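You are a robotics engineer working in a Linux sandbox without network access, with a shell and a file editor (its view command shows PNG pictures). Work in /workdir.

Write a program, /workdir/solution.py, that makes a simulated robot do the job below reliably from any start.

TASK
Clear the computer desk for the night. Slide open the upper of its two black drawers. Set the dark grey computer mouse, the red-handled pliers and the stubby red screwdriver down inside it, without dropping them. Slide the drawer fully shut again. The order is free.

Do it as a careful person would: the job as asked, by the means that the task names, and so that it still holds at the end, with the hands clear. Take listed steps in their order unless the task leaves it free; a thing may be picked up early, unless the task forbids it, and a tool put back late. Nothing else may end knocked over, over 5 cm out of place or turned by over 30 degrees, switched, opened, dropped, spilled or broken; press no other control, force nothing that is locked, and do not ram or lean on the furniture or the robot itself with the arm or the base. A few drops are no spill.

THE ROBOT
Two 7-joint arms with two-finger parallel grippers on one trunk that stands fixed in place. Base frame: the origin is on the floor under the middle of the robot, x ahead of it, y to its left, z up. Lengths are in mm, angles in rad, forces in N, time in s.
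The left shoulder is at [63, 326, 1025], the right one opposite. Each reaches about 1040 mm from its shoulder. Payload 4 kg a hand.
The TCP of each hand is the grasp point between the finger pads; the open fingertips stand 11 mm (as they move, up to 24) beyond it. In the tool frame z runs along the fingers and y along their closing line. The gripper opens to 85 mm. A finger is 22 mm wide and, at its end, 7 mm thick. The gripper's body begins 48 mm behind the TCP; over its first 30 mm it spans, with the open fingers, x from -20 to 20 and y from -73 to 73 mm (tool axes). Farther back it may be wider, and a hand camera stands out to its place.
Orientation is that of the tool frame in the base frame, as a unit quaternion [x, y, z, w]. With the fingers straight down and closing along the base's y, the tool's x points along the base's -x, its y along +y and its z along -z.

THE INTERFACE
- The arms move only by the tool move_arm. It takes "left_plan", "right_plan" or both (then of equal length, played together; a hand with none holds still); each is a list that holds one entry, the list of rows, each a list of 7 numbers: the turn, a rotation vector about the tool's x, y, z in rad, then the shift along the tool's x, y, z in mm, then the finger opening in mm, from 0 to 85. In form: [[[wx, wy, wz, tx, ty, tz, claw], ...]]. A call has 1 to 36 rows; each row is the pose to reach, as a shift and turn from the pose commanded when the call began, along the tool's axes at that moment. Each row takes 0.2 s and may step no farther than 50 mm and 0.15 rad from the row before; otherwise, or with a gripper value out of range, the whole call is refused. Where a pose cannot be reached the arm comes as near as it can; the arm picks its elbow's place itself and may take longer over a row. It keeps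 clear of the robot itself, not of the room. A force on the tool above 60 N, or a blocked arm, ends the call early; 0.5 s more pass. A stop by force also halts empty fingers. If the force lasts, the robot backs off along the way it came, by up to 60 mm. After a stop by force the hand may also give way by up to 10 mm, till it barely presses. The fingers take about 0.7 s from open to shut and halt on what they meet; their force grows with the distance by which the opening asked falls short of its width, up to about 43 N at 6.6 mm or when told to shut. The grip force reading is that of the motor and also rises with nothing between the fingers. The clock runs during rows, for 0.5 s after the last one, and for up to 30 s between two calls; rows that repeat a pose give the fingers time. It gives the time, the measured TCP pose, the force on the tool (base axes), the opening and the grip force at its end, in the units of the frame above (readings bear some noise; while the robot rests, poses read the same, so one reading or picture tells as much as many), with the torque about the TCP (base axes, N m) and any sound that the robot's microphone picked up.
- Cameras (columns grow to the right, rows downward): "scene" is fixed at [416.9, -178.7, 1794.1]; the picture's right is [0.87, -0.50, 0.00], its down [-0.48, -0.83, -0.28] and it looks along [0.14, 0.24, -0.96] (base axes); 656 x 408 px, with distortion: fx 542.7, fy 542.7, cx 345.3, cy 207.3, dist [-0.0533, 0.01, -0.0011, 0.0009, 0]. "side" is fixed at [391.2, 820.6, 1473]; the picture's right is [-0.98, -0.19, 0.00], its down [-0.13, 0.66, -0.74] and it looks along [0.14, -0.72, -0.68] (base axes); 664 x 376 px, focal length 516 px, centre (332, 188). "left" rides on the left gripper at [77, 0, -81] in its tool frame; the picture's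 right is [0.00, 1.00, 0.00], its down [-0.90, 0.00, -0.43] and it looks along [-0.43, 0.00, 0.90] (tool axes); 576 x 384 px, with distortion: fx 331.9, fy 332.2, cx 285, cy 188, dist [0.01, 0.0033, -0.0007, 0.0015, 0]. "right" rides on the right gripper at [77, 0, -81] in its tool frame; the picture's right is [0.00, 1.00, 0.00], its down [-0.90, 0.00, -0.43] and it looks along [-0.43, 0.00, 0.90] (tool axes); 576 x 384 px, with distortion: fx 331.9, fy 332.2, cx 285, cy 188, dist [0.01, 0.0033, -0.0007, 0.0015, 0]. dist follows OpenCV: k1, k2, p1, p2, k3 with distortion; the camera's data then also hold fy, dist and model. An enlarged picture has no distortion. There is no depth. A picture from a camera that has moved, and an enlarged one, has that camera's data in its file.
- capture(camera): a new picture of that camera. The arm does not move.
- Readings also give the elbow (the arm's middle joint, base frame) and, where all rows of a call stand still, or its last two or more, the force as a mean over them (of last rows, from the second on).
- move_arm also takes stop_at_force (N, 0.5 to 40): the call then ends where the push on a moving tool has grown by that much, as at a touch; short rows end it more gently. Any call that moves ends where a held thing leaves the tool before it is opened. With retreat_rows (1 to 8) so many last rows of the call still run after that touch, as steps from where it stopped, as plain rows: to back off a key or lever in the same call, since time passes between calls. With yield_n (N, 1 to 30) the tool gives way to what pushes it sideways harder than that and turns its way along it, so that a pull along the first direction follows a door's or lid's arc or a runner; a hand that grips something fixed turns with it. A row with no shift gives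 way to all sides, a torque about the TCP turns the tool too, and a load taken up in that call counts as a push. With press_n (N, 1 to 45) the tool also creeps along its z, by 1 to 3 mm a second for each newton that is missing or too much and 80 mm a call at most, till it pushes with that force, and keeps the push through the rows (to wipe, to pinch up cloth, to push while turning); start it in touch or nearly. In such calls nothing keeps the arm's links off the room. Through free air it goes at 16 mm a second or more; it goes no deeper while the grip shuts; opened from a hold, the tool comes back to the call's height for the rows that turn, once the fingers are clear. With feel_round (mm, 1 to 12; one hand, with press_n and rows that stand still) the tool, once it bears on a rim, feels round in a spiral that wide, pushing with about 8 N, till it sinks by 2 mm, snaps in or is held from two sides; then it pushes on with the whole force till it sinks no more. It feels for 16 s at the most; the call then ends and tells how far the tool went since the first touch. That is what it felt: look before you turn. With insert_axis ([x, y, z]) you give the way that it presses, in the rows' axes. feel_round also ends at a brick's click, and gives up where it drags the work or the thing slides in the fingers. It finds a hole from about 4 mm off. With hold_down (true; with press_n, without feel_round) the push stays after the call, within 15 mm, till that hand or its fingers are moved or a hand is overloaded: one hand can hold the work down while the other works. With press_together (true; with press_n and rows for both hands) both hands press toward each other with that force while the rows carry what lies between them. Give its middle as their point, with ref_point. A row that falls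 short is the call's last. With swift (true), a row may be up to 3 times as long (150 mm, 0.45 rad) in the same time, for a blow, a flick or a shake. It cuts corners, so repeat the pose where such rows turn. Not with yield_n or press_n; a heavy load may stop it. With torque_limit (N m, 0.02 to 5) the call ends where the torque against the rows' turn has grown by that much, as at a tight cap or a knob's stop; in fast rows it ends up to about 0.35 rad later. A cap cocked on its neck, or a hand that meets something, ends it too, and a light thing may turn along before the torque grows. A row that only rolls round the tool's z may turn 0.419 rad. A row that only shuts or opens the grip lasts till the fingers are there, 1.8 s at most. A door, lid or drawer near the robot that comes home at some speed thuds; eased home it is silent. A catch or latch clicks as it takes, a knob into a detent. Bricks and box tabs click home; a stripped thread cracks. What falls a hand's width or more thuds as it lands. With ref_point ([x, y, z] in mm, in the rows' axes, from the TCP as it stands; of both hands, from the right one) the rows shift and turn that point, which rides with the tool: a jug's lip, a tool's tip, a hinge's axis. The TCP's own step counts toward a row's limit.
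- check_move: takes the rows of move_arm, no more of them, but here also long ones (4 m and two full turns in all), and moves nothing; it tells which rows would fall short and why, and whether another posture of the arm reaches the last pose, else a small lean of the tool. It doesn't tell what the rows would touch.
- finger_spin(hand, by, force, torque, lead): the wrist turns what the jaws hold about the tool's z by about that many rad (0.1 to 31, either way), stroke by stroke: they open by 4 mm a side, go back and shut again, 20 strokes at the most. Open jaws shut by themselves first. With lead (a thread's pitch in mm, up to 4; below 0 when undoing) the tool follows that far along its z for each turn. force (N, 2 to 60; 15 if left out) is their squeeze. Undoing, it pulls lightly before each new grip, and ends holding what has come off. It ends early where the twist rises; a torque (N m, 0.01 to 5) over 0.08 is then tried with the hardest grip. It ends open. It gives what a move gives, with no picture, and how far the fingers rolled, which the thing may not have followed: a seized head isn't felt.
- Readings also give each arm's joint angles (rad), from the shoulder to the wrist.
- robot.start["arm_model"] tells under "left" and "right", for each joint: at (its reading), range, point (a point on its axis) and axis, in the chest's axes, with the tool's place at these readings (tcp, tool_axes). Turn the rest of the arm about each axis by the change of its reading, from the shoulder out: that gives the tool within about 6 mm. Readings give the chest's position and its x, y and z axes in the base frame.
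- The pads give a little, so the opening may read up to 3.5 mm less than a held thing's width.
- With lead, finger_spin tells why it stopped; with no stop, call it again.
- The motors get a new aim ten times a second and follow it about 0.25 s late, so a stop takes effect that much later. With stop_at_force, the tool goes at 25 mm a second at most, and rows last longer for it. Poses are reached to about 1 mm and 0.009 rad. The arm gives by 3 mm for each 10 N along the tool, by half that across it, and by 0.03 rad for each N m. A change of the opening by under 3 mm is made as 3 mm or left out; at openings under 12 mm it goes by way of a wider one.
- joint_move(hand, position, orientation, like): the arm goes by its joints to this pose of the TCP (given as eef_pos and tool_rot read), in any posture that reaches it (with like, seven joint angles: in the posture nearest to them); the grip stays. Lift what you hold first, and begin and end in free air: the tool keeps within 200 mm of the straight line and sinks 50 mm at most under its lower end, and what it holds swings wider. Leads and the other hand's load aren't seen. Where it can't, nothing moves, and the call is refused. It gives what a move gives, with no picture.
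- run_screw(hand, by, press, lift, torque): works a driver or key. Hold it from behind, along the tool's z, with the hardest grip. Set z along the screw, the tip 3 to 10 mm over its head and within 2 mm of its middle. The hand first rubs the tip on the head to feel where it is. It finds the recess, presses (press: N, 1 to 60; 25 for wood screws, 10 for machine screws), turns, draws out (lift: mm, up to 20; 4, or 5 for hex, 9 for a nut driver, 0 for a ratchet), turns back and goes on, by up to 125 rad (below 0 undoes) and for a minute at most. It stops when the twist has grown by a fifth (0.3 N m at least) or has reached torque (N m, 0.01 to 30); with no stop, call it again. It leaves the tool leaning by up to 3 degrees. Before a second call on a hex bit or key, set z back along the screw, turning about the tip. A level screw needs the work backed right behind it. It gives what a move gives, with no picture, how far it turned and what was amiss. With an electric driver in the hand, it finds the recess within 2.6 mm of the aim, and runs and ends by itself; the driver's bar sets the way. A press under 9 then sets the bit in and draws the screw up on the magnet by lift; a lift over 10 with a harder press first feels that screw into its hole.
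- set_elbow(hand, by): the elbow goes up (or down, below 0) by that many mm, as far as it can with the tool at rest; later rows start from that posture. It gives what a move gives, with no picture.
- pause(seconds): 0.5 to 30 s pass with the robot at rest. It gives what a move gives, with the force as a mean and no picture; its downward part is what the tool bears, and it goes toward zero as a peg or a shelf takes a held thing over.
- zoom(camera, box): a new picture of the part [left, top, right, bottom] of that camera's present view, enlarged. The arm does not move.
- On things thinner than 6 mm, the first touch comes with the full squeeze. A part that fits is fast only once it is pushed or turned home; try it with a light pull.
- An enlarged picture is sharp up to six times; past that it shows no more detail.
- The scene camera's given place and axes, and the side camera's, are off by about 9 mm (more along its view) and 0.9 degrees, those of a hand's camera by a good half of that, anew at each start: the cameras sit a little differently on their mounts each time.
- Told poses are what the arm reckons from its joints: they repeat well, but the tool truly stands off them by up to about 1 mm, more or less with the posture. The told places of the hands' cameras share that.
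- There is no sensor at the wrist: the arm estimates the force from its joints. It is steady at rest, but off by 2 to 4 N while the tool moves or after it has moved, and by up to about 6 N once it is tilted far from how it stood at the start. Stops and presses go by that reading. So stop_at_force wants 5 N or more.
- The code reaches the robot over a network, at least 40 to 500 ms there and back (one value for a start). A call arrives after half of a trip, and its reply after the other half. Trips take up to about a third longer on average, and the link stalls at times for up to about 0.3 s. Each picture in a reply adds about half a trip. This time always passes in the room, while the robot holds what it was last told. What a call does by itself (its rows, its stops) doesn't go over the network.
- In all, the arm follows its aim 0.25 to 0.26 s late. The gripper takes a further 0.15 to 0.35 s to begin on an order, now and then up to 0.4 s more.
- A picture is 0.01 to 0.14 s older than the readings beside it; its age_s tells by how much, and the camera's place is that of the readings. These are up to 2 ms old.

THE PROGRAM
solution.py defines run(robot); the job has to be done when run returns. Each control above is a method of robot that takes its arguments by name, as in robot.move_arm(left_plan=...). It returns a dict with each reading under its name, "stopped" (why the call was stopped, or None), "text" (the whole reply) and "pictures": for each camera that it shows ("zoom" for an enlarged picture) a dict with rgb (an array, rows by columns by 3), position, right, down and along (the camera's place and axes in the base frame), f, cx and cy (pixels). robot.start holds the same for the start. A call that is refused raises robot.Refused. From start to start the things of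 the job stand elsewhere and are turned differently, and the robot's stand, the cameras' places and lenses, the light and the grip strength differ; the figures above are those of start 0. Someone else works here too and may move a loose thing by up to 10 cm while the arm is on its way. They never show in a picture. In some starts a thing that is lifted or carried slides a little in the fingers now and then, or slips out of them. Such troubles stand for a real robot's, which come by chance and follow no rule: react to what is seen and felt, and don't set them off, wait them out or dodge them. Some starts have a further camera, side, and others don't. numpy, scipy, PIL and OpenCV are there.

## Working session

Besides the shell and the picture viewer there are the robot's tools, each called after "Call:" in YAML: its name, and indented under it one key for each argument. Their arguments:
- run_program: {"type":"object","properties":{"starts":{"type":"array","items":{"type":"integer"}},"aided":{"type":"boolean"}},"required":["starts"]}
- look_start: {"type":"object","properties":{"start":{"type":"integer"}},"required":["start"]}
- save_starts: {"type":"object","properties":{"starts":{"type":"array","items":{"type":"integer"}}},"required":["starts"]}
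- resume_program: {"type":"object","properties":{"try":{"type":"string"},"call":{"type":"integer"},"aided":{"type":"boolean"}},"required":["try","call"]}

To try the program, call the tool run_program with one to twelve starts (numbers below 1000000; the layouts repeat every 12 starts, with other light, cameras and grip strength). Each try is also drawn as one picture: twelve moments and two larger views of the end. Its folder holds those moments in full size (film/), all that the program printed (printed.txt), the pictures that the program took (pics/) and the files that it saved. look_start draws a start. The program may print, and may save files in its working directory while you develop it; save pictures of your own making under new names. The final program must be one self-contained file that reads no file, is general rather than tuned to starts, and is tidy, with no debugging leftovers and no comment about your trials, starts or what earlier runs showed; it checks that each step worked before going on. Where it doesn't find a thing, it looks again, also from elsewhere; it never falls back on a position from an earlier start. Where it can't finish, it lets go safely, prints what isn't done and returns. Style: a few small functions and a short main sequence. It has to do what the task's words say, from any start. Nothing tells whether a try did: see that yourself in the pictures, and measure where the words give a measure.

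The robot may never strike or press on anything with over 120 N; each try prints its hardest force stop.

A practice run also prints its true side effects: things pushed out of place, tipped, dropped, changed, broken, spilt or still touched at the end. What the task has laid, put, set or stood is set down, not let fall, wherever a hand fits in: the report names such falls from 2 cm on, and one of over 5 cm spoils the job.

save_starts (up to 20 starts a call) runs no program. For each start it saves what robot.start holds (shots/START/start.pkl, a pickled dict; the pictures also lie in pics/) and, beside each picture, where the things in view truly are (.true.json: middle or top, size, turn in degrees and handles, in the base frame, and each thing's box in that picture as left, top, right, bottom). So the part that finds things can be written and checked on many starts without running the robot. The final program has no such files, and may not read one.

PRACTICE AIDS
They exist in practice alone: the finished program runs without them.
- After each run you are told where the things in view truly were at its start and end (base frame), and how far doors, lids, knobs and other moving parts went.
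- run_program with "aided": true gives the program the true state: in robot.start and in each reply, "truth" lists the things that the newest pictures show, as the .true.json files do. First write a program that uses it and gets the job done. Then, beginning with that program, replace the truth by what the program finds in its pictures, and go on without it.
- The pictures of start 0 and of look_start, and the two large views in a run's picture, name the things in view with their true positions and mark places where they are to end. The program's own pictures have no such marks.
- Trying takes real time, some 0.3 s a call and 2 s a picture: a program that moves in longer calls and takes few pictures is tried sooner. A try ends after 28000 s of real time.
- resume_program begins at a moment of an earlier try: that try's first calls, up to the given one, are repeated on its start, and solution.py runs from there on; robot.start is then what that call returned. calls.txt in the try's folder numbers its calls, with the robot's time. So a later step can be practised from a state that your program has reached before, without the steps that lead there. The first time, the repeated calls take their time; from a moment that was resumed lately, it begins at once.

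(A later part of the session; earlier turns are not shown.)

```bash
cd /workdir && cat build.sh && cat src/a_head.py src/b_see.py
```

```text
#!/bin/bash
cd /workdir; cat src/a_head.py src/b_see.py src/c_arm.py src/d_plan.py src/e_job.py > clean.py
if [ "$1" = clean ]; then cp clean.py solution.py; else cat clean.py src/z_dev.py > solution.py; fi
python3 -m py_compile solution.py && wc -l clean.py
"""Put the mouse, the pliers and the screwdriver into the desk's upper drawer.

Lengths are in mm. A place is (x, y, yaw) in the base frame, a pose is a 4 x 4 matrix.
The desk's frame stands on the floor under the shut upper handle, with x into the desk.
"""
import copy
import itertools
from types import SimpleNamespace

import cv2
import numpy as np
from scipy.spatial.transform import Rotation

DESK_TOP, MAT_TOP, HANDLE_Z, PANEL_TOP, DRAWER_FLOOR = 750, 753, 587, 716, 470


class Trouble(Exception):
    """A step did not work."""


# ---------------------------------------------------------------- geometry

def shift(x=0, y=0, z=0):
    offset = np.stack(np.broadcast_arrays(x, y, z), -1)
    pose = np.tile(np.eye(4), offset.shape[:-1] + (1, 1))
    pose[..., :3, 3] = offset
    return pose


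def turn(axis, angle):
    pose = np.tile(np.eye(4), np.shape(angle) + (1, 1))
    pose[..., :3, :3] = Rotation.from_rotvec(np.multiply.outer(angle, np.eye(3)[axis])).as_matrix()
    return pose


def placed(place, z=0):
    return shift(place[0], place[1], z) @ turn(2, place[2])


def moved(pose, points):
    return np.asarray(points, float) @ np.swapaxes(pose[..., :3, :3], -1, -2) + pose[..., None, :3, 3]


def heading(pose):
    return np.arctan2(pose[1, 0], pose[0, 0])


def grid(*axes):
    """Every combination of the given values, as one array for each axis."""
    return np.array(list(itertools.product(*axes)), float).T


# ---------------------------------------------------------------- seeing

LIGHT, RED, WOOD, GREY = range(4)


def edge(line, colour, gaps, spacing=9, mirror=True):
    """Samples (x, y, z, radius, direction, gap, colour) of an outline with the colour on its left.

    A round body is given by its core: it shows its outline one radius to the right of the line.
    """
    line, samples = np.array(line, float), []
    for start, step in zip(line, np.diff(line, axis=0)):
        count = max(1, round(np.linalg.norm(step[:3]) / spacing))
        samples += [[*start + step * (k + 0.5) / count, *step[:3], gap, colour] for k in range(count) for gap in gaps]
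    samples = np.array(samples)
    return np.vstack([samples, samples * [1, -1, 1, 1, -1, 1, -1, 1, 1]]) if mirror else samples


def flat(line, z):
    return [(x, y, z, 0) for x, y in line]


class View:
    """A picture without distortion, with a two-layer map for each colour that the finders use.

    Grey stands out in either of two ways: it is lighter than the mat, or less tinted than wood.
    """

    def __init__(self, picture, mount_error=0):
        f, cx, cy = picture["f"], picture["cx"], picture["cy"]
        lens = np.array([[f, 0, cx], [0, picture.get("fy", f), cy], [0, 0, 1]])
        rgb = cv2.undistort(picture["rgb"], lens, np.array(picture.get("dist", np.zeros(5))))
        self.eye, self.focus = picture["position"] + mount_error, f
        self.axes = np.array([picture["right"], picture["down"], picture["along"]])
        self.lens = lens @ self.axes
        red, green, blue = np.log(cv2.GaussianBlur(np.float32(rgb), (0, 0), 0.8) + 12).transpose(2, 0, 1)
        light, warm, yellow = (red + green + blue) / 3, red - green, green - blue
        redness, wood = np.maximum(warm - np.abs(yellow) - 0.08, 0) / 0.17, np.maximum(yellow - 0.08, 0) / 0.15
        plain = -np.maximum(np.abs(yellow), 0.06) / 0.1
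        maps = [(light / 0.6,) * 2, (redness,) * 2, (wood,) * 2, (light / 0.3, plain)]
        self.maps = np.float32([np.dstack(layers) for layers in maps])
        self.maps[:, [0, -1]] = self.maps[:, :, [0, -1]] = np.nan

    def without(self, balls):
        """This view with the red of some balls (x, y, z, radius) wiped out."""
        view = copy.deepcopy(self)
        for *centre, radius in balls:
            x, y, depth = self.lens @ (centre - self.eye)
            if depth > 50:
                cv2.circle(view.maps[RED], (int(x / depth), int(y / depth)), int(self.focus * (radius + 15) / depth), 0, -1)
        return view

    def read(self, colours, points, offsets=((0, 0, 0),)):
        """The colour maps at these points, a row for each offset; NaN outside the picture."""
        at = np.float32(self.lens @ (points - self.eye).T)[:, None] + np.float32(self.lens @ np.transpose(offsets))[..., None]
        rows, columns = self.maps.shape[1:3]
        depth = np.maximum(at[2], 1)
        column, row = np.clip(at[0] / depth, 0, columns - 1), np.clip(at[1] / depth, 0, rows - 1)
        return cv2.remap(self.maps.reshape(-1, columns, 2), column, row + np.float32(colours * rows),
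                         cv2.INTER_LINEAR, borderMode=cv2.BORDER_REPLICATE)

    def match(self, model, pose, offsets):
        """How well a model's outlines show, from -1 to 1, for each offset of its pose; every colour counts."""
        cores, radii, gaps, colours = moved(pose, model[:, :3]), model[:, 3:4], model[:, 7:8], model[:, 8]
        right = np.cross(model[:, 4:7] @ pose[:3, :3].T, self.eye - cores - offsets.mean(0))
        right /= np.linalg.norm(right, axis=1, keepdims=True)
        inside, outside = (self.read(colours, cores + right * (radii + side * gaps), offsets) for side in (-1, 1))
        contrast = np.tanh(np.maximum(*np.moveaxis(inside - outside, -1, 0)))
        parts = [contrast] + [contrast[:, colours == colour] for colour in set(colours)]
        whole, *single = (np.nansum(part, 1) / np.maximum(np.isfinite(part).sum(1), 0.8 * part.shape[1]) for part in parts)
        return (whole + np.min(single, axis=0)) / 2

    def fit(self, model, z, spots, yaws, step):
        """The best place of a model among these spots and yaws, refined, and its match."""
        def best(spots, yaws):
            offsets = np.column_stack([spots, np.full(len(spots), z)])
            scores = [self.match(model, turn(2, yaw), offsets) for yaw in yaws]
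            return sorted(((s.max(), *spots[s.argmax()], yaw) for s, yaw in zip(scores, yaws)), reverse=True)

        def refined(score, x, y, yaw):
            for scale in (0.5, 0.25, 0.12, 0.06):
                near = np.arange(-2, 3) * scale
                score, x, y, yaw = best(grid(x + near * step, y + near * step).T, yaw + near * (yaws[1] - yaws[0]))[0]
            return score, x, y, yaw

        tiles = (spots - spots.min(0)) // (40 * step) @ (1, 100)
        rough = sorted(found for tile in set(tiles) for found in best(spots[tiles == tile], yaws))
        score, *place = max(refined(*found) for found in rough[-8:])
        return np.array(place), score


def mount_error(picture, tool):
    """How far a hand's camera sits from its told place (tool axes), by the open pads' light sides."""
    outline = [(11, y, z, 0) for y, z in ((44, -26.5), (49.3, -26.5), (49.3, 8.3), (44, 8.3), (44, -26.5))]
    pads = np.vstack([edge(outline[k:k + 2], LIGHT, [0.7], 6 if k % 2 else 1.5) for k in range(4)])
    view, error = View(picture), np.zeros(3)
    for step, count in (((1, 1, 2), 13), ((0.25, 0.25, 0.5), 5)):
        near = np.arange(-count, count + 1)
        errors = error + grid(near, near, near).T * step @ view.axes
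        error = errors[view.match(pads, tool, -errors).argmax()]
    return error @ tool[:3, :3]


DESK_CORNER = np.vstack([
    edge(flat([(0, 500), (0, -211)], DESK_TOP), WOOD, [14], 25, mirror=False),
    edge(flat([(240, -211), (450, -211)], DESK_TOP), WOOD, [14], 25, mirror=False),
    edge(flat([(22, 53), (232, 53), (232, -203), (22, -203), (22, 53)], DESK_TOP), WOOD, [8], 20, mirror=False)])
DESK_EDGE = edge(flat([(3, 300), (3, -200)], DESK_TOP - 26), WOOD, [2, 5], 15, mirror=False)
HANDLE = np.vstack([
    edge(flat([(22, 0), (22, 48)], 594), LIGHT, [2, 5]),
    edge(flat([(22, 48), (0, 48)], 590), LIGHT, [2, 5], 4),
    edge(flat([(0, 48), (0, 0)], 580), LIGHT, [2, 5])])

PLIERS_HANDLE = [(-17, 10, 10, 8), (-25.5, 16, 10, 8), (-45.5, 27.7, 10, 8), (-75.5, 40.5, 10, 8), (-95.5, 46.2, 10, 8),
                 (-112, 49, 10, 8)]
# The most distinctive thing comes first.
LOOKS = {
    "pliers": np.vstack([
        edge(PLIERS_HANDLE, RED, [2, 6], 14),
        edge(PLIERS_HANDLE[:0:-1], RED, [2, 6], 14),
        edge([(-113, 52, 10, 7), (-114, 46, 10, 7)], RED, [2, 6]),
        edge([(46, 3.5, 9, 3.5), (18, 3.5, 9, 3.5)], GREY, [2.5])]),
    "screwdriver": np.vstack([
        edge([(6, 0, 12, 13.3), (-4, 0, 13, 12.5)], RED, [1.5, 4], 5),
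        edge([(-5, 9, 24, 0), (-5, 0, 27, 0)], RED, [2, 5], 5),
        edge([(-37.5, 0, 33.5, 0), (-38, 11, 29.5, 0)], RED, [3], 4),
        edge([(-40, 0, 17, 17), (-44, 0, 17.5, 16)], RED, [2, 4]),
        edge([(-38, 6, 17, 12), (-38, 0, 17, 12)], RED, [2.5], 3),
        edge([(-10, 0, 13.7, 14.5), (-24, 0, 15.3, 17.5), (-34, 0, 16.5, 17.5)], GREY, [2, 5], 5),
        edge([(35, 0, 8.5, 2.7), (13, 0, 11, 2.7)], GREY, [1.5, 2.7], 8)]),
    "mouse": np.vstack([
        edge([(36, 0, 10, 15), (33, 4, 10, 15), (24, 7, 10, 16), (10, 7.5, 11, 18), (-14, 7, 12, 20), (-26, 5, 12, 20),
              (-31, 2, 12, 19), (-32, 0, 12, 19)], GREY, [2, 6], 7),
        edge([(33, 0, 31, 4), (25, 0, 32, 4)], RED, [4], 4),
        edge([(29, 0, 32, 9), (29, 1, 32, 9)], RED, [9]),
        edge([(29, 1, 32, 9), (29, 0, 32, 9)], RED, [9])])}
```

```bash
cd /workdir && cat src/c_arm.py src/d_plan.py
```

```text
# ---------------------------------------------------------------- moving

UPPER_ARM, FOREARM, WRIST_TO_TCP = 421, 314, 310
HOME_POSTURE = [0, 0.3, 0, 1.6, 0, 0.8, 0]
DOWN = turn(0, np.pi)


def between(start, end, shares):
    """Poses on the straight way from one pose to another."""
    poses = shift(*(start[:3, 3] + np.outer(shares, end[:3, 3] - start[:3, 3])).T)
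    swing = Rotation.from_matrix(start[:3, :3].T @ end[:3, :3]).as_rotvec()
    poses[:, :3, :3] = start[:3, :3] @ Rotation.from_rotvec(np.outer(shares, swing)).as_matrix()
    return poses


def apart(start, end):
    """The distance and the angle between two poses."""
    return np.linalg.norm(end[:3, 3] - start[:3, 3]), Rotation.from_matrix(start[:3, :3].T @ end[:3, :3]).magnitude()


class Arm:
    """One arm with its gripper and its camera."""

    def __init__(self, robot, side):
        self.robot, self.side, self.claw, self.parked = robot, side, 85, False
        base = robot.start["arm_model"][side]["point"][0]
        self.shoulder = np.array(robot.start["chest position"]) + [base[0], base[1], 0]
        outward = turn(2, 0.4 * np.sign(base[1]))
        self.home = shift(*self.shoulder) @ outward @ shift(490) @ turn(1, -0.4) @ DOWN
        self.note(robot.start)
        self.mount_error = mount_error(robot.start["pictures"][side], self.pose)

    def note(self, reply):
        self.pose = shift(*reply[self.side + "_eef_pos"])
        self.pose[:3, :3] = Rotation.from_quat(reply[self.side + "_tool_rot"]).as_matrix()
        self.width = reply[self.side + "_grip_width"]
        return reply["stopped"]

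    def plan(self, poses):
        steps = np.linalg.inv(self.pose) @ np.array(poses)
        turns = Rotation.from_matrix(steps[:, :3, :3]).as_rotvec()
        return {self.side + "_plan": [np.column_stack([turns, steps[:, :3, 3], [self.claw] * len(steps)]).tolist()]}

    def reaches(self, path):
        """Whether the robot can follow these poses from the present posture."""
        return "fall short" not in self.robot.check_move(**self.plan(path))["text"]

    def go(self, goal, step=45, **options):
        """Move straight to a pose, easing in and out."""
        distance, angle = apart(self.pose, goal)
        count = int(1.6 * max(distance / step, angle / 0.14)) + 1
        if count > 36:
            self.go(between(self.pose, goal, [0.5])[0], step, **options)
            return self.go(goal, step, **options)
        shares = (1 - np.cos(np.linspace(0, np.pi, count + 1)[1:])) / 2
        self.parked = False
        stopped = self.note(self.robot.move_arm(**self.plan(between(self.pose, goal, shares)), **options))
        if stopped or apart(self.pose, goal)[0] > 15:
            raise Trouble(stopped or f"the {self.side} hand fell short")

    def feel(self, goal, force):
        """Move slowly toward a pose until something pushes back; tell how far it still is."""
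        count = min(36, int(apart(self.pose, goal)[0] / 3) + 1)
        poses = between(self.pose, goal, np.linspace(0, 1, count + 1)[1:])
        self.note(self.robot.move_arm(**self.plan(poses), stop_at_force=force))
        return apart(self.pose, goal)[0]

    def grip(self, claw):
        """Set the fingers and tell their opening."""
        self.claw = claw
        self.note(self.robot.move_arm(**{self.side + "_plan": [[[0, 0, 0, 0, 0, 0, claw]] * 4]}))
        return self.width

    def holding(self):
        return self.claw == 0 and self.width > 2.5

    def set_down(self, rest):
        """Lower what the hand holds until it bears; a touch well above its resting pose is tried again."""
        beyond = between(self.pose, rest, [1 + 12 / apart(self.pose, rest)[0]])[0]
        for force, height in ((6, 18), (10, 35)):
            self.feel(beyond, force)
            print("DBG set down", self.pose[2, 3] - rest[2, 3], self.width)
            if not self.holding():
                raise Trouble("the load slipped out")
            if self.pose[2, 3] - rest[2, 3] < height:
                return
        raise Trouble("something is in the way of the load")

    def let_go(self, claw, way_out):
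        self.grip(claw)
        for pose in way_out:
            self.go(pose, 35)
        self.grip(85)

    def go_home(self):
        quaternion = Rotation.from_matrix(self.home[:3, :3]).as_quat()
        self.note(self.robot.joint_move(hand=self.side, position=self.home[:3, 3].tolist(),
                                        orientation=quaternion.tolist(), like=HOME_POSTURE))
        self.parked = True

    def look(self):
        picture = self.robot.capture(camera=self.side)["pictures"][self.side]
        return View(picture, self.pose[:3, :3] @ self.mount_error)

    def forearm(self, poses):
        """The elbow (taken as high as it goes), the wrist and the reach to spare at each pose."""
        wrist = poses[..., :3, 3] - WRIST_TO_TCP * poses[..., :3, 2]
        length = np.linalg.norm(wrist - self.shoulder, axis=-1, keepdims=True)
        out = (wrist - self.shoulder) / length
        up = ([0, 0, 1] - out * out[..., 2:]) / np.sqrt(1.0001 - out[..., 2:] ** 2)
        along = (length ** 2 + UPPER_ARM ** 2 - FOREARM ** 2) / (2 * length)
        elbow = self.shoulder + along * out + np.sqrt(np.maximum(UPPER_ARM ** 2 - along ** 2, 0)) * up
        bend = np.arccos(np.clip(((wrist - elbow) * poses[..., :3, 2]).sum(-1) / FOREARM, -1, 1))
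        return elbow, wrist, np.min([724 - length[..., 0], length[..., 0] - 300, 100 * (1.95 - bend)], axis=0)


# ---------------------------------------------------------------- planning

CARRY_HEIGHT = 815
SKEWS = np.arange(-0.6, 0.61, 0.1)

# Boxes (x from, x to, y from, y to, z from, z to) in the frames of the desk, the drawer and the robot.
FURNITURE = [
    (3, 600, -212, 870, 720, MAT_TOP),  # desk top
    (3, 600, -212, -188, 0, 720),  # side panel
    (20, 600, 172, 870, 0, 720),  # cabinet wall and keyboard tray
    (36, 240, 74, 570, 750, 784),  # keyboard
    (110, 470, 90, 570, 750, 803),  # leads
    (380, 600, -15, 570, 750, 1300),  # monitor
    (180, 600, 560, 870, 750, 1300),  # computer
    (-200, 900, -1500, -520, 0, 900)]  # workbench
DRAWER = [(22, 40, -186, 186, 452, PANEL_TOP), (40, 500, 156, 170, 452, 607), (40, 500, -170, -156, 452, 607),
          (492, 510, -170, 170, 452, 607)]
STAND = [(-90, 172, -462, 462, 700, 742), (-50, 120, -80, 80, 0, 700)]

# Balls (x, y, z, radius) that fill each thing, in its own frame.
BODIES = {
    "pliers": np.array([(-4, 0, 9, 11), (10, 0, 9, 11), (26, 0, 9, 8), (42, 0, 9, 8)] + [
        (x, side * y, 10, 9) for side in (1, -1)
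        for x, y in ((-20, 14), (-33, 21), (-46, 28), (-61, 35), (-77, 41), (-95, 46), (-113, 49))], float),
    "mouse": np.array([(-24, 0, 10, 26), (-5, 0, 10, 27), (14, 0, 9, 25), (30, 0, 7, 21)], float),
    "screwdriver": np.array([(-32, 0, 17, 18), (-18, 0, 15, 16), (-2, 0, 13, 13), (18, 0, 10, 4), (31, 0, 9, 4),
                             (44, 0, 8, 4)], float)}

# Where a thing can be gripped: place on it, height, width, cost.
SITES = {"pliers": [((4, 0, 0), 9, 21, 0), ((-55, 32, -0.45), 10, 16, 3), ((-55, -32, 0.45), 10, 16, 3)],
         "mouse": [((-4, 0, 0), 12, 54, 0)],
         "screwdriver": [((-26, 0, 0), 16, 35, 0)]}


def fingertip(claw):
    """How far the fingertips stand beyond the TCP at this opening."""
    return 57.15 * np.sqrt(1 - (claw / 114.3 - 0.094) ** 2) - 32.4


def hand_balls(claw):
    """Balls (x, y, z, radius) that fill the hand and the wrist, in the tool frame."""
    y, tip = claw / 2, fingertip(claw)
    half = [(x, y + 4, tip - back, 5) for x in (-6, 6) for back in (5, 17, 29)]
    half += [(0, y + 16, tip - 52, 19), (0, 45 + 0.28 * y, -75, 20), (58, 30, -155, 25)]
    middle = [(0, 0, -80, 33), (81, 0, -102, 22), (55, 0, -120, 15), (58, 0, -155, 25), (-40, 0, -96, 20),
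              (-40, 0, -112, 20), (0, 0, -WRIST_TO_TCP, 55)] + [(0, 0, -z, 42) for z in range(115, 290, 35)]
    return np.vstack([half, np.multiply(half, [1, -1, 1, 1]), middle])


def moved_balls(pose, balls):
    return np.column_stack([moved(pose, balls[:, :3]), balls[:, 3]])


def box_gaps(points, frame, boxes):
    """The distance from each point to the nearest of the boxes."""
    points = np.float32(moved(np.linalg.inv(frame), points))
    return np.min([np.linalg.norm(points - np.clip(points, box[::2], box[1::2]), axis=-1)
                   for box in np.float32(boxes)], axis=0)


class Room:
    """What is known of the desk, the drawer's opening and the things."""

    def __init__(self, desk):
        self.desk, self.opening, self.on_desk, self.in_drawer = desk, 0, {}, {}

    def drawer(self, opening=None):
        return self.desk @ shift(-(self.opening if opening is None else opening))

    def margin(self, arm, poses, balls, opening=None, without=None):
        """The room to spare at each pose, for the arm and for balls that ride on its tool.

        Small balls, such as the finger pads, are meant to come close, so their gaps count threefold.
        """
        elbow, wrist, reach = arm.forearm(poses)
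        forearm = np.stack([wrist + share * (elbow - wrist) for share in (0.25, 0.5, 0.75, 1)], -2)
        points = np.concatenate([moved(poses, balls[:, :3]), forearm], -2)
        radii = np.append(balls[:, 3], [55] * 4)
        gaps = np.minimum(box_gaps(points, self.desk, FURNITURE), box_gaps(points, self.drawer(opening), DRAWER))
        gaps = np.minimum(gaps, box_gaps(points, np.eye(4), STAND))
        things = {**self.on_desk, **{name: self.drawer(opening) @ pose for name, pose in self.in_drawer.items()}}
        for name in things.keys() - {without}:
            for ball in moved_balls(things[name], BODIES[name]):
                gaps = np.minimum(gaps, np.linalg.norm(points - ball[:3], axis=-1) - ball[3])
        return np.minimum(((gaps - radii) * np.where(radii <= 5, 3, 1)).min(-1), reach)

    def routes(self, arm, goal):
        """Clear ways from the arm's pose to a goal: straight, or over ever higher levels."""
        balls = hand_balls(arm.claw)
        needed = min(10, self.margin(arm, np.array([arm.pose, goal]), balls).min() - 2)
        for level in (0, 800, 880, 960, 1040):
            path = [shift(z=max(0, level - pose[2, 3])) @ pose for pose in (arm.pose, goal)]
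            path = [pose for pose, end in zip(path, (arm.pose, goal)) if pose[2, 3] > end[2, 3]] + [goal]
            legs = [between(start, end, np.linspace(0, 1, 20)) for start, end in zip([arm.pose] + path, path)]
            if self.margin(arm, np.concatenate(legs), balls).min() >= needed:
                yield path


def tightness(margin, wish=16):
    """A cost that is nil with room to spare and endless with none."""
    return np.where(margin > 0, 2 * np.maximum(1 - margin / wish, 0) ** 2, np.inf)


def cheapest(costs, count):
    return [k for k in np.argsort(costs)[:count] if np.isfinite(costs[k])]


def leans(height, claws, clearance):
    """Tool poses that grip a spot at this height over a surface, the same without sideways tilt, and their costs."""
    flip, pitch, roll = grid((0, np.pi), np.radians(np.arange(0, 67, 3)), np.radians(np.arange(-12, 13, 3)))
    lean = turn(1, -pitch) @ DOWN
    rise_x, rise_y, rise_z = np.abs((turn(0, roll) @ lean)[:, 2, :3]).T
    corner = np.max([fingertip(claw) * rise_z + (claw / 2 + 7) * rise_y for claw in claws], axis=0)
    above_spot = clearance + corner + 11 * rise_x - height
    bite = fingertip(min(claws)) * rise_z + 11 * rise_x - above_spot
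    across = np.minimum(np.maximum(bite, 0) / (rise_x + 1e-6), 22) / 2 - 11
    lean = lean @ shift(-across, 0, -(above_spot + across * rise_x) / rise_z)
    costs = (pitch / 0.8) ** 2 + (roll / 0.1) ** 2 + np.maximum(12 - bite, 0) / 6
    return turn(2, flip) @ turn(0, roll) @ lean, turn(2, flip) @ lean, np.where(bite > 4, costs, np.inf)


def grasps(room, arms, name):
    """Ways to take a thing off the desk, best first. Fingers that come askew turn it as they shut."""
    found = []
    for arm, (place, height, width, cost), skew in itertools.product(arms, SITES[name], SKEWS):
        claw, site = min(85, width + 23 + 45 * abs(skew)), placed(place, height)
        tilted, level, costs = leans(height, (width, claw), 4.5 if name == "mouse" else 2.5)
        holds = site @ turn(2, skew) @ tilted
        keep = np.flatnonzero(np.isfinite(costs) & (arm.forearm(room.on_desk[name] @ holds)[2] > 0))
        approach = room.on_desk[name] @ holds[keep, None] @ shift(z=[0, -15, -30, -60])
        margin = np.minimum(room.margin(arm, approach, hand_balls(claw)).min(1),
                            room.margin(arm, approach[:, -1], hand_balls(85)))
        costs = cost + (skew / 0.25) ** 2 + costs[keep] + tightness(margin)
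        found += [SimpleNamespace(cost=costs[k], arm=arm, hold=holds[keep[k]], level=site @ level[keep[k]],
                                  width=width, claw=claw, skew=skew) for k in cheapest(costs, 2)]
    return sorted(found, key=lambda grasp: grasp.cost)


def drops(room, view, name, grasp):
    """Ways down into the drawer, best first: the tool's poses over it, above its floor and at rest."""
    x, y, yaw, slant = grid(range(90, 420, 22), range(-130, 131, 20), np.radians(np.arange(0, 360, 12)), (0, 0.3, 0.6))
    body, arm = BODIES[name], grasp.arm
    spots = placed((x, y, yaw), DRAWER_FLOOR)
    inside = (np.abs(moved(spots, body[:, :3])[..., :2] - [266, 0]) + body[:, 3:] < [216, 146]).all((1, 2))
    rest = room.drawer() @ spots @ grasp.level
    swing = np.arccos(np.clip((room.drawer() @ spots)[:, :2, 0] @ room.on_desk[name][:2, 0], -1, 1))
    feet = moved(room.drawer() @ spots, body[:, :3] * [1, 1, 0]).reshape(-1, 3)
    bare = np.concatenate([view.read(np.full(len(part), WOOD), part)[0, :, 0] > 0.6 for part in np.array_split(feet, 40)])
    bare = bare.reshape(len(x), -1).mean(1)
    costs = (1 - bare) * (0.6 + 5 * bare) + 0.3 * swing ** 2 + 0.5 * slant - abs(y) / 400
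    keep = np.flatnonzero(inside & (arm.forearm(rest)[2] > 0))

    balls = np.vstack([hand_balls(grasp.claw), moved_balls(np.linalg.inv(grasp.level), body)])
    way_up = np.column_stack([-np.outer(slant, room.desk[:2, 0]), np.ones(len(x))])
    top, margin = CARRY_HEIGHT - DRAWER_FLOOR, np.full(len(x), np.inf)
    for height in (0, top, 250, 200, 150, 100, 50, 285, 225):
        poses = shift(*(height * way_up[keep]).T) @ rest[keep]
        margin[keep] = np.minimum(margin[keep], room.margin(arm, poses, balls, without=name))
        keep = keep[margin[keep] > 0]
    for k in keep[cheapest(costs[keep] + tightness(margin[keep], 22), 300)][::15]:
        yield [shift(*(height * way_up[k])) @ rest[k] for height in (top, 60, 0)]


def transfers(room, arms, view, name):
    """Whole moves of a thing into the drawer, best first; it stays over the desk or the drawer."""
    for grasp in grasps(room, arms, name):
        pose = room.on_desk[name] @ grasp.hold
        lifted = shift(z=CARRY_HEIGHT - MAT_TOP) @ pose
        for drop in itertools.islice(drops(room, view, name, grasp), 6):
            midway = between(lifted, drop[0], [0.3])[0]
            midway[:2, 3] = moved(room.desk, [(50, 0, 0)])[0, :2]
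            yield grasp.arm, [pose @ shift(z=-130), pose, lifted, midway] + drop, grasp


def handle_grips():
    """Level tool poses that pinch the handle from above and below, in the drawer's frame, and their costs."""
    yaw, tilt, roll = grid(np.radians(np.arange(-42, 43, 6)), (0.07, 0.14, 0.21), (-np.pi / 2, np.pi / 2))
    poses = shift(0, 0, HANDLE_Z) @ turn(2, yaw) @ turn(1, np.pi / 2 + tilt) @ turn(2, roll)
    lead = np.abs(poses[:, 0, :3]) @ [11, 14.5, fingertip(15)]
    return poses @ shift(z=(20 - lead) / poses[:, 0, 2]), (yaw / 0.5) ** 2 + (tilt / 0.2) ** 2


def panel_grips():
    """Tool poses that take the front panel by its top edge, in the drawer's frame, and their costs."""
    y, lean, flip = grid(range(-150, 151, 30), np.radians(np.arange(-40, 41, 10)), (-np.pi / 2, np.pi / 2))
    return shift(31, y, PANEL_TOP - 2) @ turn(0, lean) @ DOWN @ turn(2, flip), (y / 150) ** 2 + (lean / 0.6) ** 2
```

```bash
cd /workdir && cat src/e_job.py src/z_dev.py; ls work runs
```

```text
# ---------------------------------------------------------------- the job

AJAR, WIDE_OPEN = 140, 350
SURE = 0.5
ALL_YAWS = np.radians(np.arange(0, 360, 8))

# Where a hand looks from: x and y in the desk's frame, and its lean from straight down.
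VIEWPOINTS = [(-190, -40, 0.87), (-200, 0, 0.4), (-60, -90, 0.7), (-60, 150, 0.7)]


def spots_in(frame, xs, ys):
    return moved(frame, grid(xs, ys, [0]).T)[:, :2]


class Job:
    """The steps of the job. Each one checks its outcome and raises Trouble with the hand clear."""

    def __init__(self, robot):
        self.robot, self.arms = robot, [Arm(robot, "left"), Arm(robot, "right")]
        self.room = self.view = None

    def attempt(self, step, *arguments, tries=3):
        for _ in range(tries):
            try:
                step(*arguments)
                return True
            except (Trouble, self.robot.Refused) as trouble:
                print(f"{step.__name__}: {trouble}")
        return False

    def park(self, arm):
        if arm.parked:
            return
        route = next((path for path in self.room.routes(arm, arm.home) if arm.reaches(path)), None)
        for pose in route or [shift(z=max(0, 930 - arm.pose[2, 3])) @ arm.pose]:
            arm.go(pose)
        arm.go_home()

    def begin(self, options, task):
        """Take the first option (arm, path, ...) that the robot can follow and go to its path's start."""
        for option in itertools.islice(options, 30):
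            arm, path = option[:2]
            self.park(self.arms[arm is self.arms[0]])
            for route in itertools.islice(self.room.routes(arm, path[0]), 2):
                if arm.reaches(route + path[1:]):
                    for pose in route:
                        arm.go(pose)
                    return option
        raise Trouble(f"found no way to {task}")

    def survey(self, x, y, lean):
        """Look at the desk and the drawer from above."""
        yaw, nearer = grid((0, -0.25, 0.25), (0, 40))
        poses = self.room.desk @ shift(x + nearer, y, 1040) @ turn(2, yaw) @ turn(1, -lean) @ DOWN
        arms = sorted(self.arms, key=lambda arm: (arm.parked, -arm.forearm(poses[0])[2]))
        options = ((arm, [pose]) for arm in arms for pose in poses if arm.forearm(pose)[2] > 20)
        return self.begin(options, "look at the desk")[0].look()

    def overviews(self):
        """Views of the room, by the fixed camera and then by the hands."""
        for arm in self.arms:
            arm.go_home()
        yield View(self.robot.start["pictures"]["scene"])
        yield View(self.robot.capture(camera="scene")["pictures"]["scene"])
        for arm in self.arms:
            for yaw in (0, -0.6 * np.sign(arm.shoulder[1])):
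                arm.go(shift(*arm.shoulder) @ turn(2, yaw) @ shift(*-arm.shoulder) @ arm.home @ turn(1, 0.6))
                yield arm.look()
            arm.go_home()

    def find_desk(self):
        spots, yaws = grid(range(0, 1100, 15), range(-1000, 1000, 15)).T, np.radians(np.arange(-92, 93, 4))
        for view in self.overviews():
            place, match = view.fit(DESK_CORNER, 0, spots, yaws, 15)
            print("DBG desk", place, match)
            if match > SURE:
                self.room = Room(placed(place))
                return
        raise Trouble("can't find the desk")

    def find_handle(self):
        """Set the desk's frame exactly, by its front edge and the upper handle."""
        room, near = self.room, range(-48, 49, 3)
        spots, yaws = spots_in(room.desk, near, near), heading(room.desk) + np.radians(np.arange(-4, 4.1, 0.5))
        for y in (-40, 40, -120):
            view = self.survey(-190, y, 0.87)
            (*_, yaw), edge_match = view.fit(DESK_EDGE, 0, spots, yaws, 3)
            place, match = view.fit(HANDLE, 0, spots, [yaw, yaw + 0.002], 3)
            print("DBG handle", place, edge_match, match)
            if min(match, edge_match) > SURE:
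                room.desk = placed(place)
                return self.note_things(view)
        raise Trouble("can't find the drawer's handle")

    def measure_opening(self):
        room, yaw = self.room, heading(self.room.desk)
        spots = spots_in(room.desk, range(-240, 10, 3), [0])
        for viewpoint in VIEWPOINTS[:2]:
            place, match = self.survey(*viewpoint).fit(HANDLE, 0, spots, [yaw, yaw + 0.002], 3)
            print("DBG opening", (room.desk[:2, 3] - place[:2]) @ room.desk[:2, 0], match)
            if match > SURE:
                room.opening = (room.desk[:2, 3] - place[:2]) @ room.desk[:2, 0]
                return
        raise Trouble("can't see the drawer's handle")

    def note_things(self, view):
        """Note where the things lie on the desk, and tell which of them the view shows there."""
        room, seen = self.room, []
        for name in LOOKS.keys() - room.in_drawer.keys():
            place, match = view.fit(LOOKS[name], MAT_TOP, spots_in(room.desk, range(0, 420, 6), range(-230, 400, 6)), ALL_YAWS, 6)
            print("DBG on desk", name, place, match)
            if match > SURE:
                room.on_desk[name] = placed(place, MAT_TOP)
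                seen.append(name)
        return seen

    def seen_in_drawer(self, view, name, spots):
        place, match = view.fit(LOOKS[name], DRAWER_FLOOR + 5, spots, ALL_YAWS, 6)
        print("DBG in drawer", name, place, match)
        if match > SURE:
            self.room.in_drawer[name] = np.linalg.inv(self.room.drawer()) @ placed(place, DRAWER_FLOOR + 5)
            self.room.on_desk.pop(name, None)
        return match > SURE

    def find(self, name):
        """Look for a thing on the desk and in the drawer, from one viewpoint after another."""
        floor = spots_in(self.room.drawer(), range(50, 490, 6), range(-150, 151, 6))
        for viewpoint in VIEWPOINTS:
            view = self.survey(*viewpoint)
            self.view = view if viewpoint is VIEWPOINTS[0] else self.view
            if name in self.note_things(view) or self.seen_in_drawer(view, name, floor):
                return
        raise Trouble(f"can't find the {name}")

    def reach_drawer(self, grips, costs, claw, goal):
        """Bring a hand before the best of the grips that lets it slide the drawer to the goal."""
        room, options = self.room, []
        bulk = hand_balls(claw)[hand_balls(claw)[:, 3] > 5]
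        stages = [(room.opening, -55), (room.opening, 0), (goal, 0), (goal, -55)]
        for arm in self.arms:
            paths = [room.drawer(opening) @ grips @ shift(z=back) for opening, back in stages]
            margin = np.min([room.margin(arm, poses, bulk, stage[0]) for poses, stage in zip(paths, stages)], axis=0)
            total = costs + tightness(margin, 30) + 0.2 * arm.parked
            options += [(arm, [poses[k] for poses in paths], total[k]) for k in cheapest(total, 10)]
        arm, path, _ = self.begin(sorted(options, key=lambda option: option[2]), "grip the drawer")
        return arm, path[1]

    def slide(self, grips, width, goal):
        """Grip the drawer and slide it to the given opening."""
        room, claw, outward = self.room, width + 24, -self.room.desk[:3, 0]
        arm, pose = self.reach_drawer(*grips, claw, goal)
        try:
            arm.grip(claw)
            if abs(pose[2, 2]) < 0.5:
                arm.feel(pose @ shift(z=12), 7)
                print("DBG touch", (np.linalg.inv(pose) @ arm.pose)[:3, 3])
                arm.go(arm.pose @ shift(z=-3.5))
            else:
                arm.feel(pose, 8)
            if apart(arm.pose, pose)[0] > 12 or abs(arm.grip(0) - width) > 5:
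                raise Trouble("missed the drawer")
            start, opening = arm.pose, room.opening
            try:
                arm.go(shift(*outward * (max(goal, 12) - opening)) @ start, 22, yield_n=10)
                if goal == 0:
                    arm.feel(shift(*outward * -35) @ arm.pose, 25 if opening > 20 else 40)
            finally:
                room.opening = opening + (arm.pose - start)[:3, 3] @ outward
            print("DBG slid", room.opening, arm.width)
            if abs(arm.width - width) > 5:
                raise Trouble("lost the drawer")
        finally:
            arm.let_go(claw, [arm.pose @ shift(z=-55)])

    def open_drawer(self):
        room = self.room
        corners = np.array([(22, y, 710) for y in range(-186, 187, 31)])
        widest = max(opening for opening in range(AJAR, WIDE_OPEN + 1, 5)
                     if box_gaps(moved(room.drawer(opening), corners), np.eye(4), STAND).min() > 15)
        if 0 < room.opening < 200:
            self.measure_opening()
        if room.opening < AJAR - 30:
            self.slide(handle_grips(), 15, AJAR)
        self.slide(panel_grips(), 18, widest)

    def shut_drawer(self):
        if self.room.opening > AJAR + 30:
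            self.slide(panel_grips(), 18, AJAR)
        try:
            self.slide(handle_grips(), 15, 0)
        finally:
            self.measure_opening()
        if self.room.opening > 4:
            raise Trouble("the drawer is still ajar")

    def relocate(self, arm, name):
        """Look at a thing from close by; it has to lie about where it was."""
        before = self.room.on_desk[name]
        spots = spots_in(before, range(-130, 131, 5), range(-130, 131, 5))
        place, match = arm.look().fit(LOOKS[name], MAT_TOP, spots, ALL_YAWS, 5)
        print("DBG relocate", name, place, match)
        if match < SURE:
            raise Trouble(f"lost sight of the {name}")
        self.room.on_desk[name] = placed(place, MAT_TOP)
        distance, angle = apart(before, self.room.on_desk[name])
        if distance > 14 or angle > 0.2:
            raise Trouble(f"the {name} has moved")
        return self.room.on_desk[name]

    def pick(self, name, grasp):
        arm = grasp.arm
        arm.go(self.relocate(arm, name) @ grasp.hold @ shift(z=-60))
        pose = self.relocate(arm, name) @ grasp.hold
        try:
            arm.grip(grasp.claw)
            arm.go(pose @ shift(z=-55))
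            if arm.feel(pose, 8) > 5:
                raise Trouble(f"something is in the way at the {name}")
            if abs(arm.grip(0) - grasp.width) > 4:
                raise Trouble(f"missed the {name}")
        except Trouble:
            arm.let_go(grasp.claw, [pose @ shift(z=-60)])
            raise

    def carry(self, grasp, way, drop):
        """Take what the hand holds along a way and set it down; if that fails, put it back."""
        arm, (over, low, rest) = grasp.arm, drop
        origin, trail = arm.pose, []
        try:
            for pose in way + [over, low]:
                trail.insert(0, arm.pose)
                arm.go(pose, 35)
                arm.look()
            arm.set_down(rest)
        except Trouble:
            if arm.holding():
                for pose in trail[:-1]:
                    arm.go(pose, 35)
                arm.set_down(origin)
                arm.let_go(grasp.claw, [way[0]])
            else:
                arm.let_go(grasp.claw, [over] if arm.pose[2, 3] < over[2, 3] - 70 else [])
            raise
        arm.let_go(grasp.claw, [low, over])

    def stow(self, name):
        room = self.room
        self.find(name)
        if name in room.in_drawer:
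            return
        arm, path, grasp = self.begin(transfers(room, self.arms, self.view, name), f"move the {name}")
        print("DBG plan", name, arm.side, grasp.cost, grasp.width, grasp.hold[:3, 2], (np.linalg.inv(room.drawer()) @ path[-1])[:3, 2:].T)
        self.pick(name, grasp)
        self.carry(grasp, [shift(z=CARRY_HEIGHT - MAT_TOP) @ arm.pose, path[-4]], path[-3:])
        near = range(-48, 49, 6)
        if not self.seen_in_drawer(arm.look(), name, spots_in(path[-1] @ np.linalg.inv(grasp.level), near, near)):
            print("DBG unconfirmed", name)
            room.in_drawer[name] = np.linalg.inv(room.drawer()) @ path[-1] @ np.linalg.inv(grasp.level)
            del room.on_desk[name]


def run(robot):
    job, undone = Job(robot), [f"put the {name} into the drawer" for name in LOOKS]
    if job.attempt(job.find_desk) and job.attempt(job.find_handle):
        if job.attempt(job.open_drawer):
            for name in 2 * list(LOOKS):
                if name not in job.room.in_drawer and job.attempt(job.stow, name):
                    undone.remove(f"put the {name} into the drawer")
        job.attempt(job.survey, *VIEWPOINTS[0])
        if not job.attempt(job.shut_drawer):
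            undone.append("shut the drawer")
        for arm in job.arms:
            job.attempt(job.park, arm)
    print("Not done: " + "; ".join(undone) if undone else "Done.")


# ---- development wrapper
_run = run
class _Log:
    def __init__(s, robot): s._r = robot; s.start = robot.start; s.Refused = robot.Refused; s.n = 0; s.hist = []; s.f = open('log.txt', 'w')
    def __getattr__(s, k):
        f = getattr(s._r, k)
        def g(**kw):
            import pickle
            s.n += 1
            r = f(**kw)
            side = kw.get('hand') or ('left' if 'left_plan' in kw else 'right')
            if k in ('move_arm', 'joint_move'):
                o = {a[:4]: b for a, b in kw.items() if a in ('stop_at_force', 'yield_n', 'press_n')}
                extra = [l for l in r['text'].split('\n') if not l.startswith(('left', 'right', 't:', 'chest', 'stopped'))]
                st = (r['stopped'] or '').replace('the force on the tool changed by as much as was asked', 'TOUCH').split('; the commanded')[0]
                _print(f"  #{s.n} {k[:4]} {side[0]} t={r['t']:.0f} p={np.round(r[side+'_eef_pos']).astype(int).tolist()} F={r[side+'_ft_force']} w={r[side+'_grip_width']} g={r[side+'_grasp_force']} q={np.round(r[side+'_joint angles'],1).tolist()} {o or ''} {st} {extra or ''}", file=s.f, flush=True)
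                s.hist.append((s.n, side, {a: b for a, b in r.items() if a != 'pictures'}))
            elif k == 'check_move':
                if 'fall short' in r['text']: _print(f"  #{s.n} check", r['text'][:220], file=s.f, flush=True)
            else:
                _print(f"  #{s.n} {k} {kw}", file=s.f, flush=True)
                room = _JOB[0].room
                for c, p in r['pictures'].items():
                    pickle.dump(dict(pic=p, truth=r.get('truth'), arms={a.side: (a.pose, a.mount_error, a.width) for a in _JOB[0].arms},
                                     desk=room and room.desk, opening=room and room.opening), open(f'c{s.n:03d}_{c}.pkl', 'wb'))
            return r
        return g
_JOB = []
_init = Job.__init__
def _init2(self, *a):
    _JOB.append(self); _init(self, *a); print('DBG mount', [a.mount_error for a in self.arms])
Job.__init__ = _init2
_print = print
def run(robot):
    global print
    np.set_printoptions(precision=2, suppress=True, linewidth=200)
    import time, pickle; t = time.process_time(); log = _Log(robot)
    def print(*a):
        _print(*a, file=log.f, flush=True)
        if not str(a[0]).startswith('DBG'): _print(f'#{log.n}', *a)
    try: _run(log)
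    finally:
        print('cpu', round(time.process_time() - t)); pickle.dump(log.hist, open('hist.pkl', 'wb'))
runs:
002_start0
003_start0
004_start0
008_start0
009_start1
009_start10
009_start3
009_start7
009_start8
009_start9

work:
base.py
e1.py
e2.py
e3.py
ev.pkl
ev.py
ev1.txt
ev2.txt
fp.py
geo.py
inhand.py
kin.py
m.py
m_left.png
m_right.png
m_scene.png
mont.py
ov.py
plan_test.py
show.py
t1.py
t10.py
t11.py
t12.py
t2.py
t3.py
t4.py
t5.py
t6.py
t7.py
t8.py
t9.py
tp.py
v.png
v2.png
```

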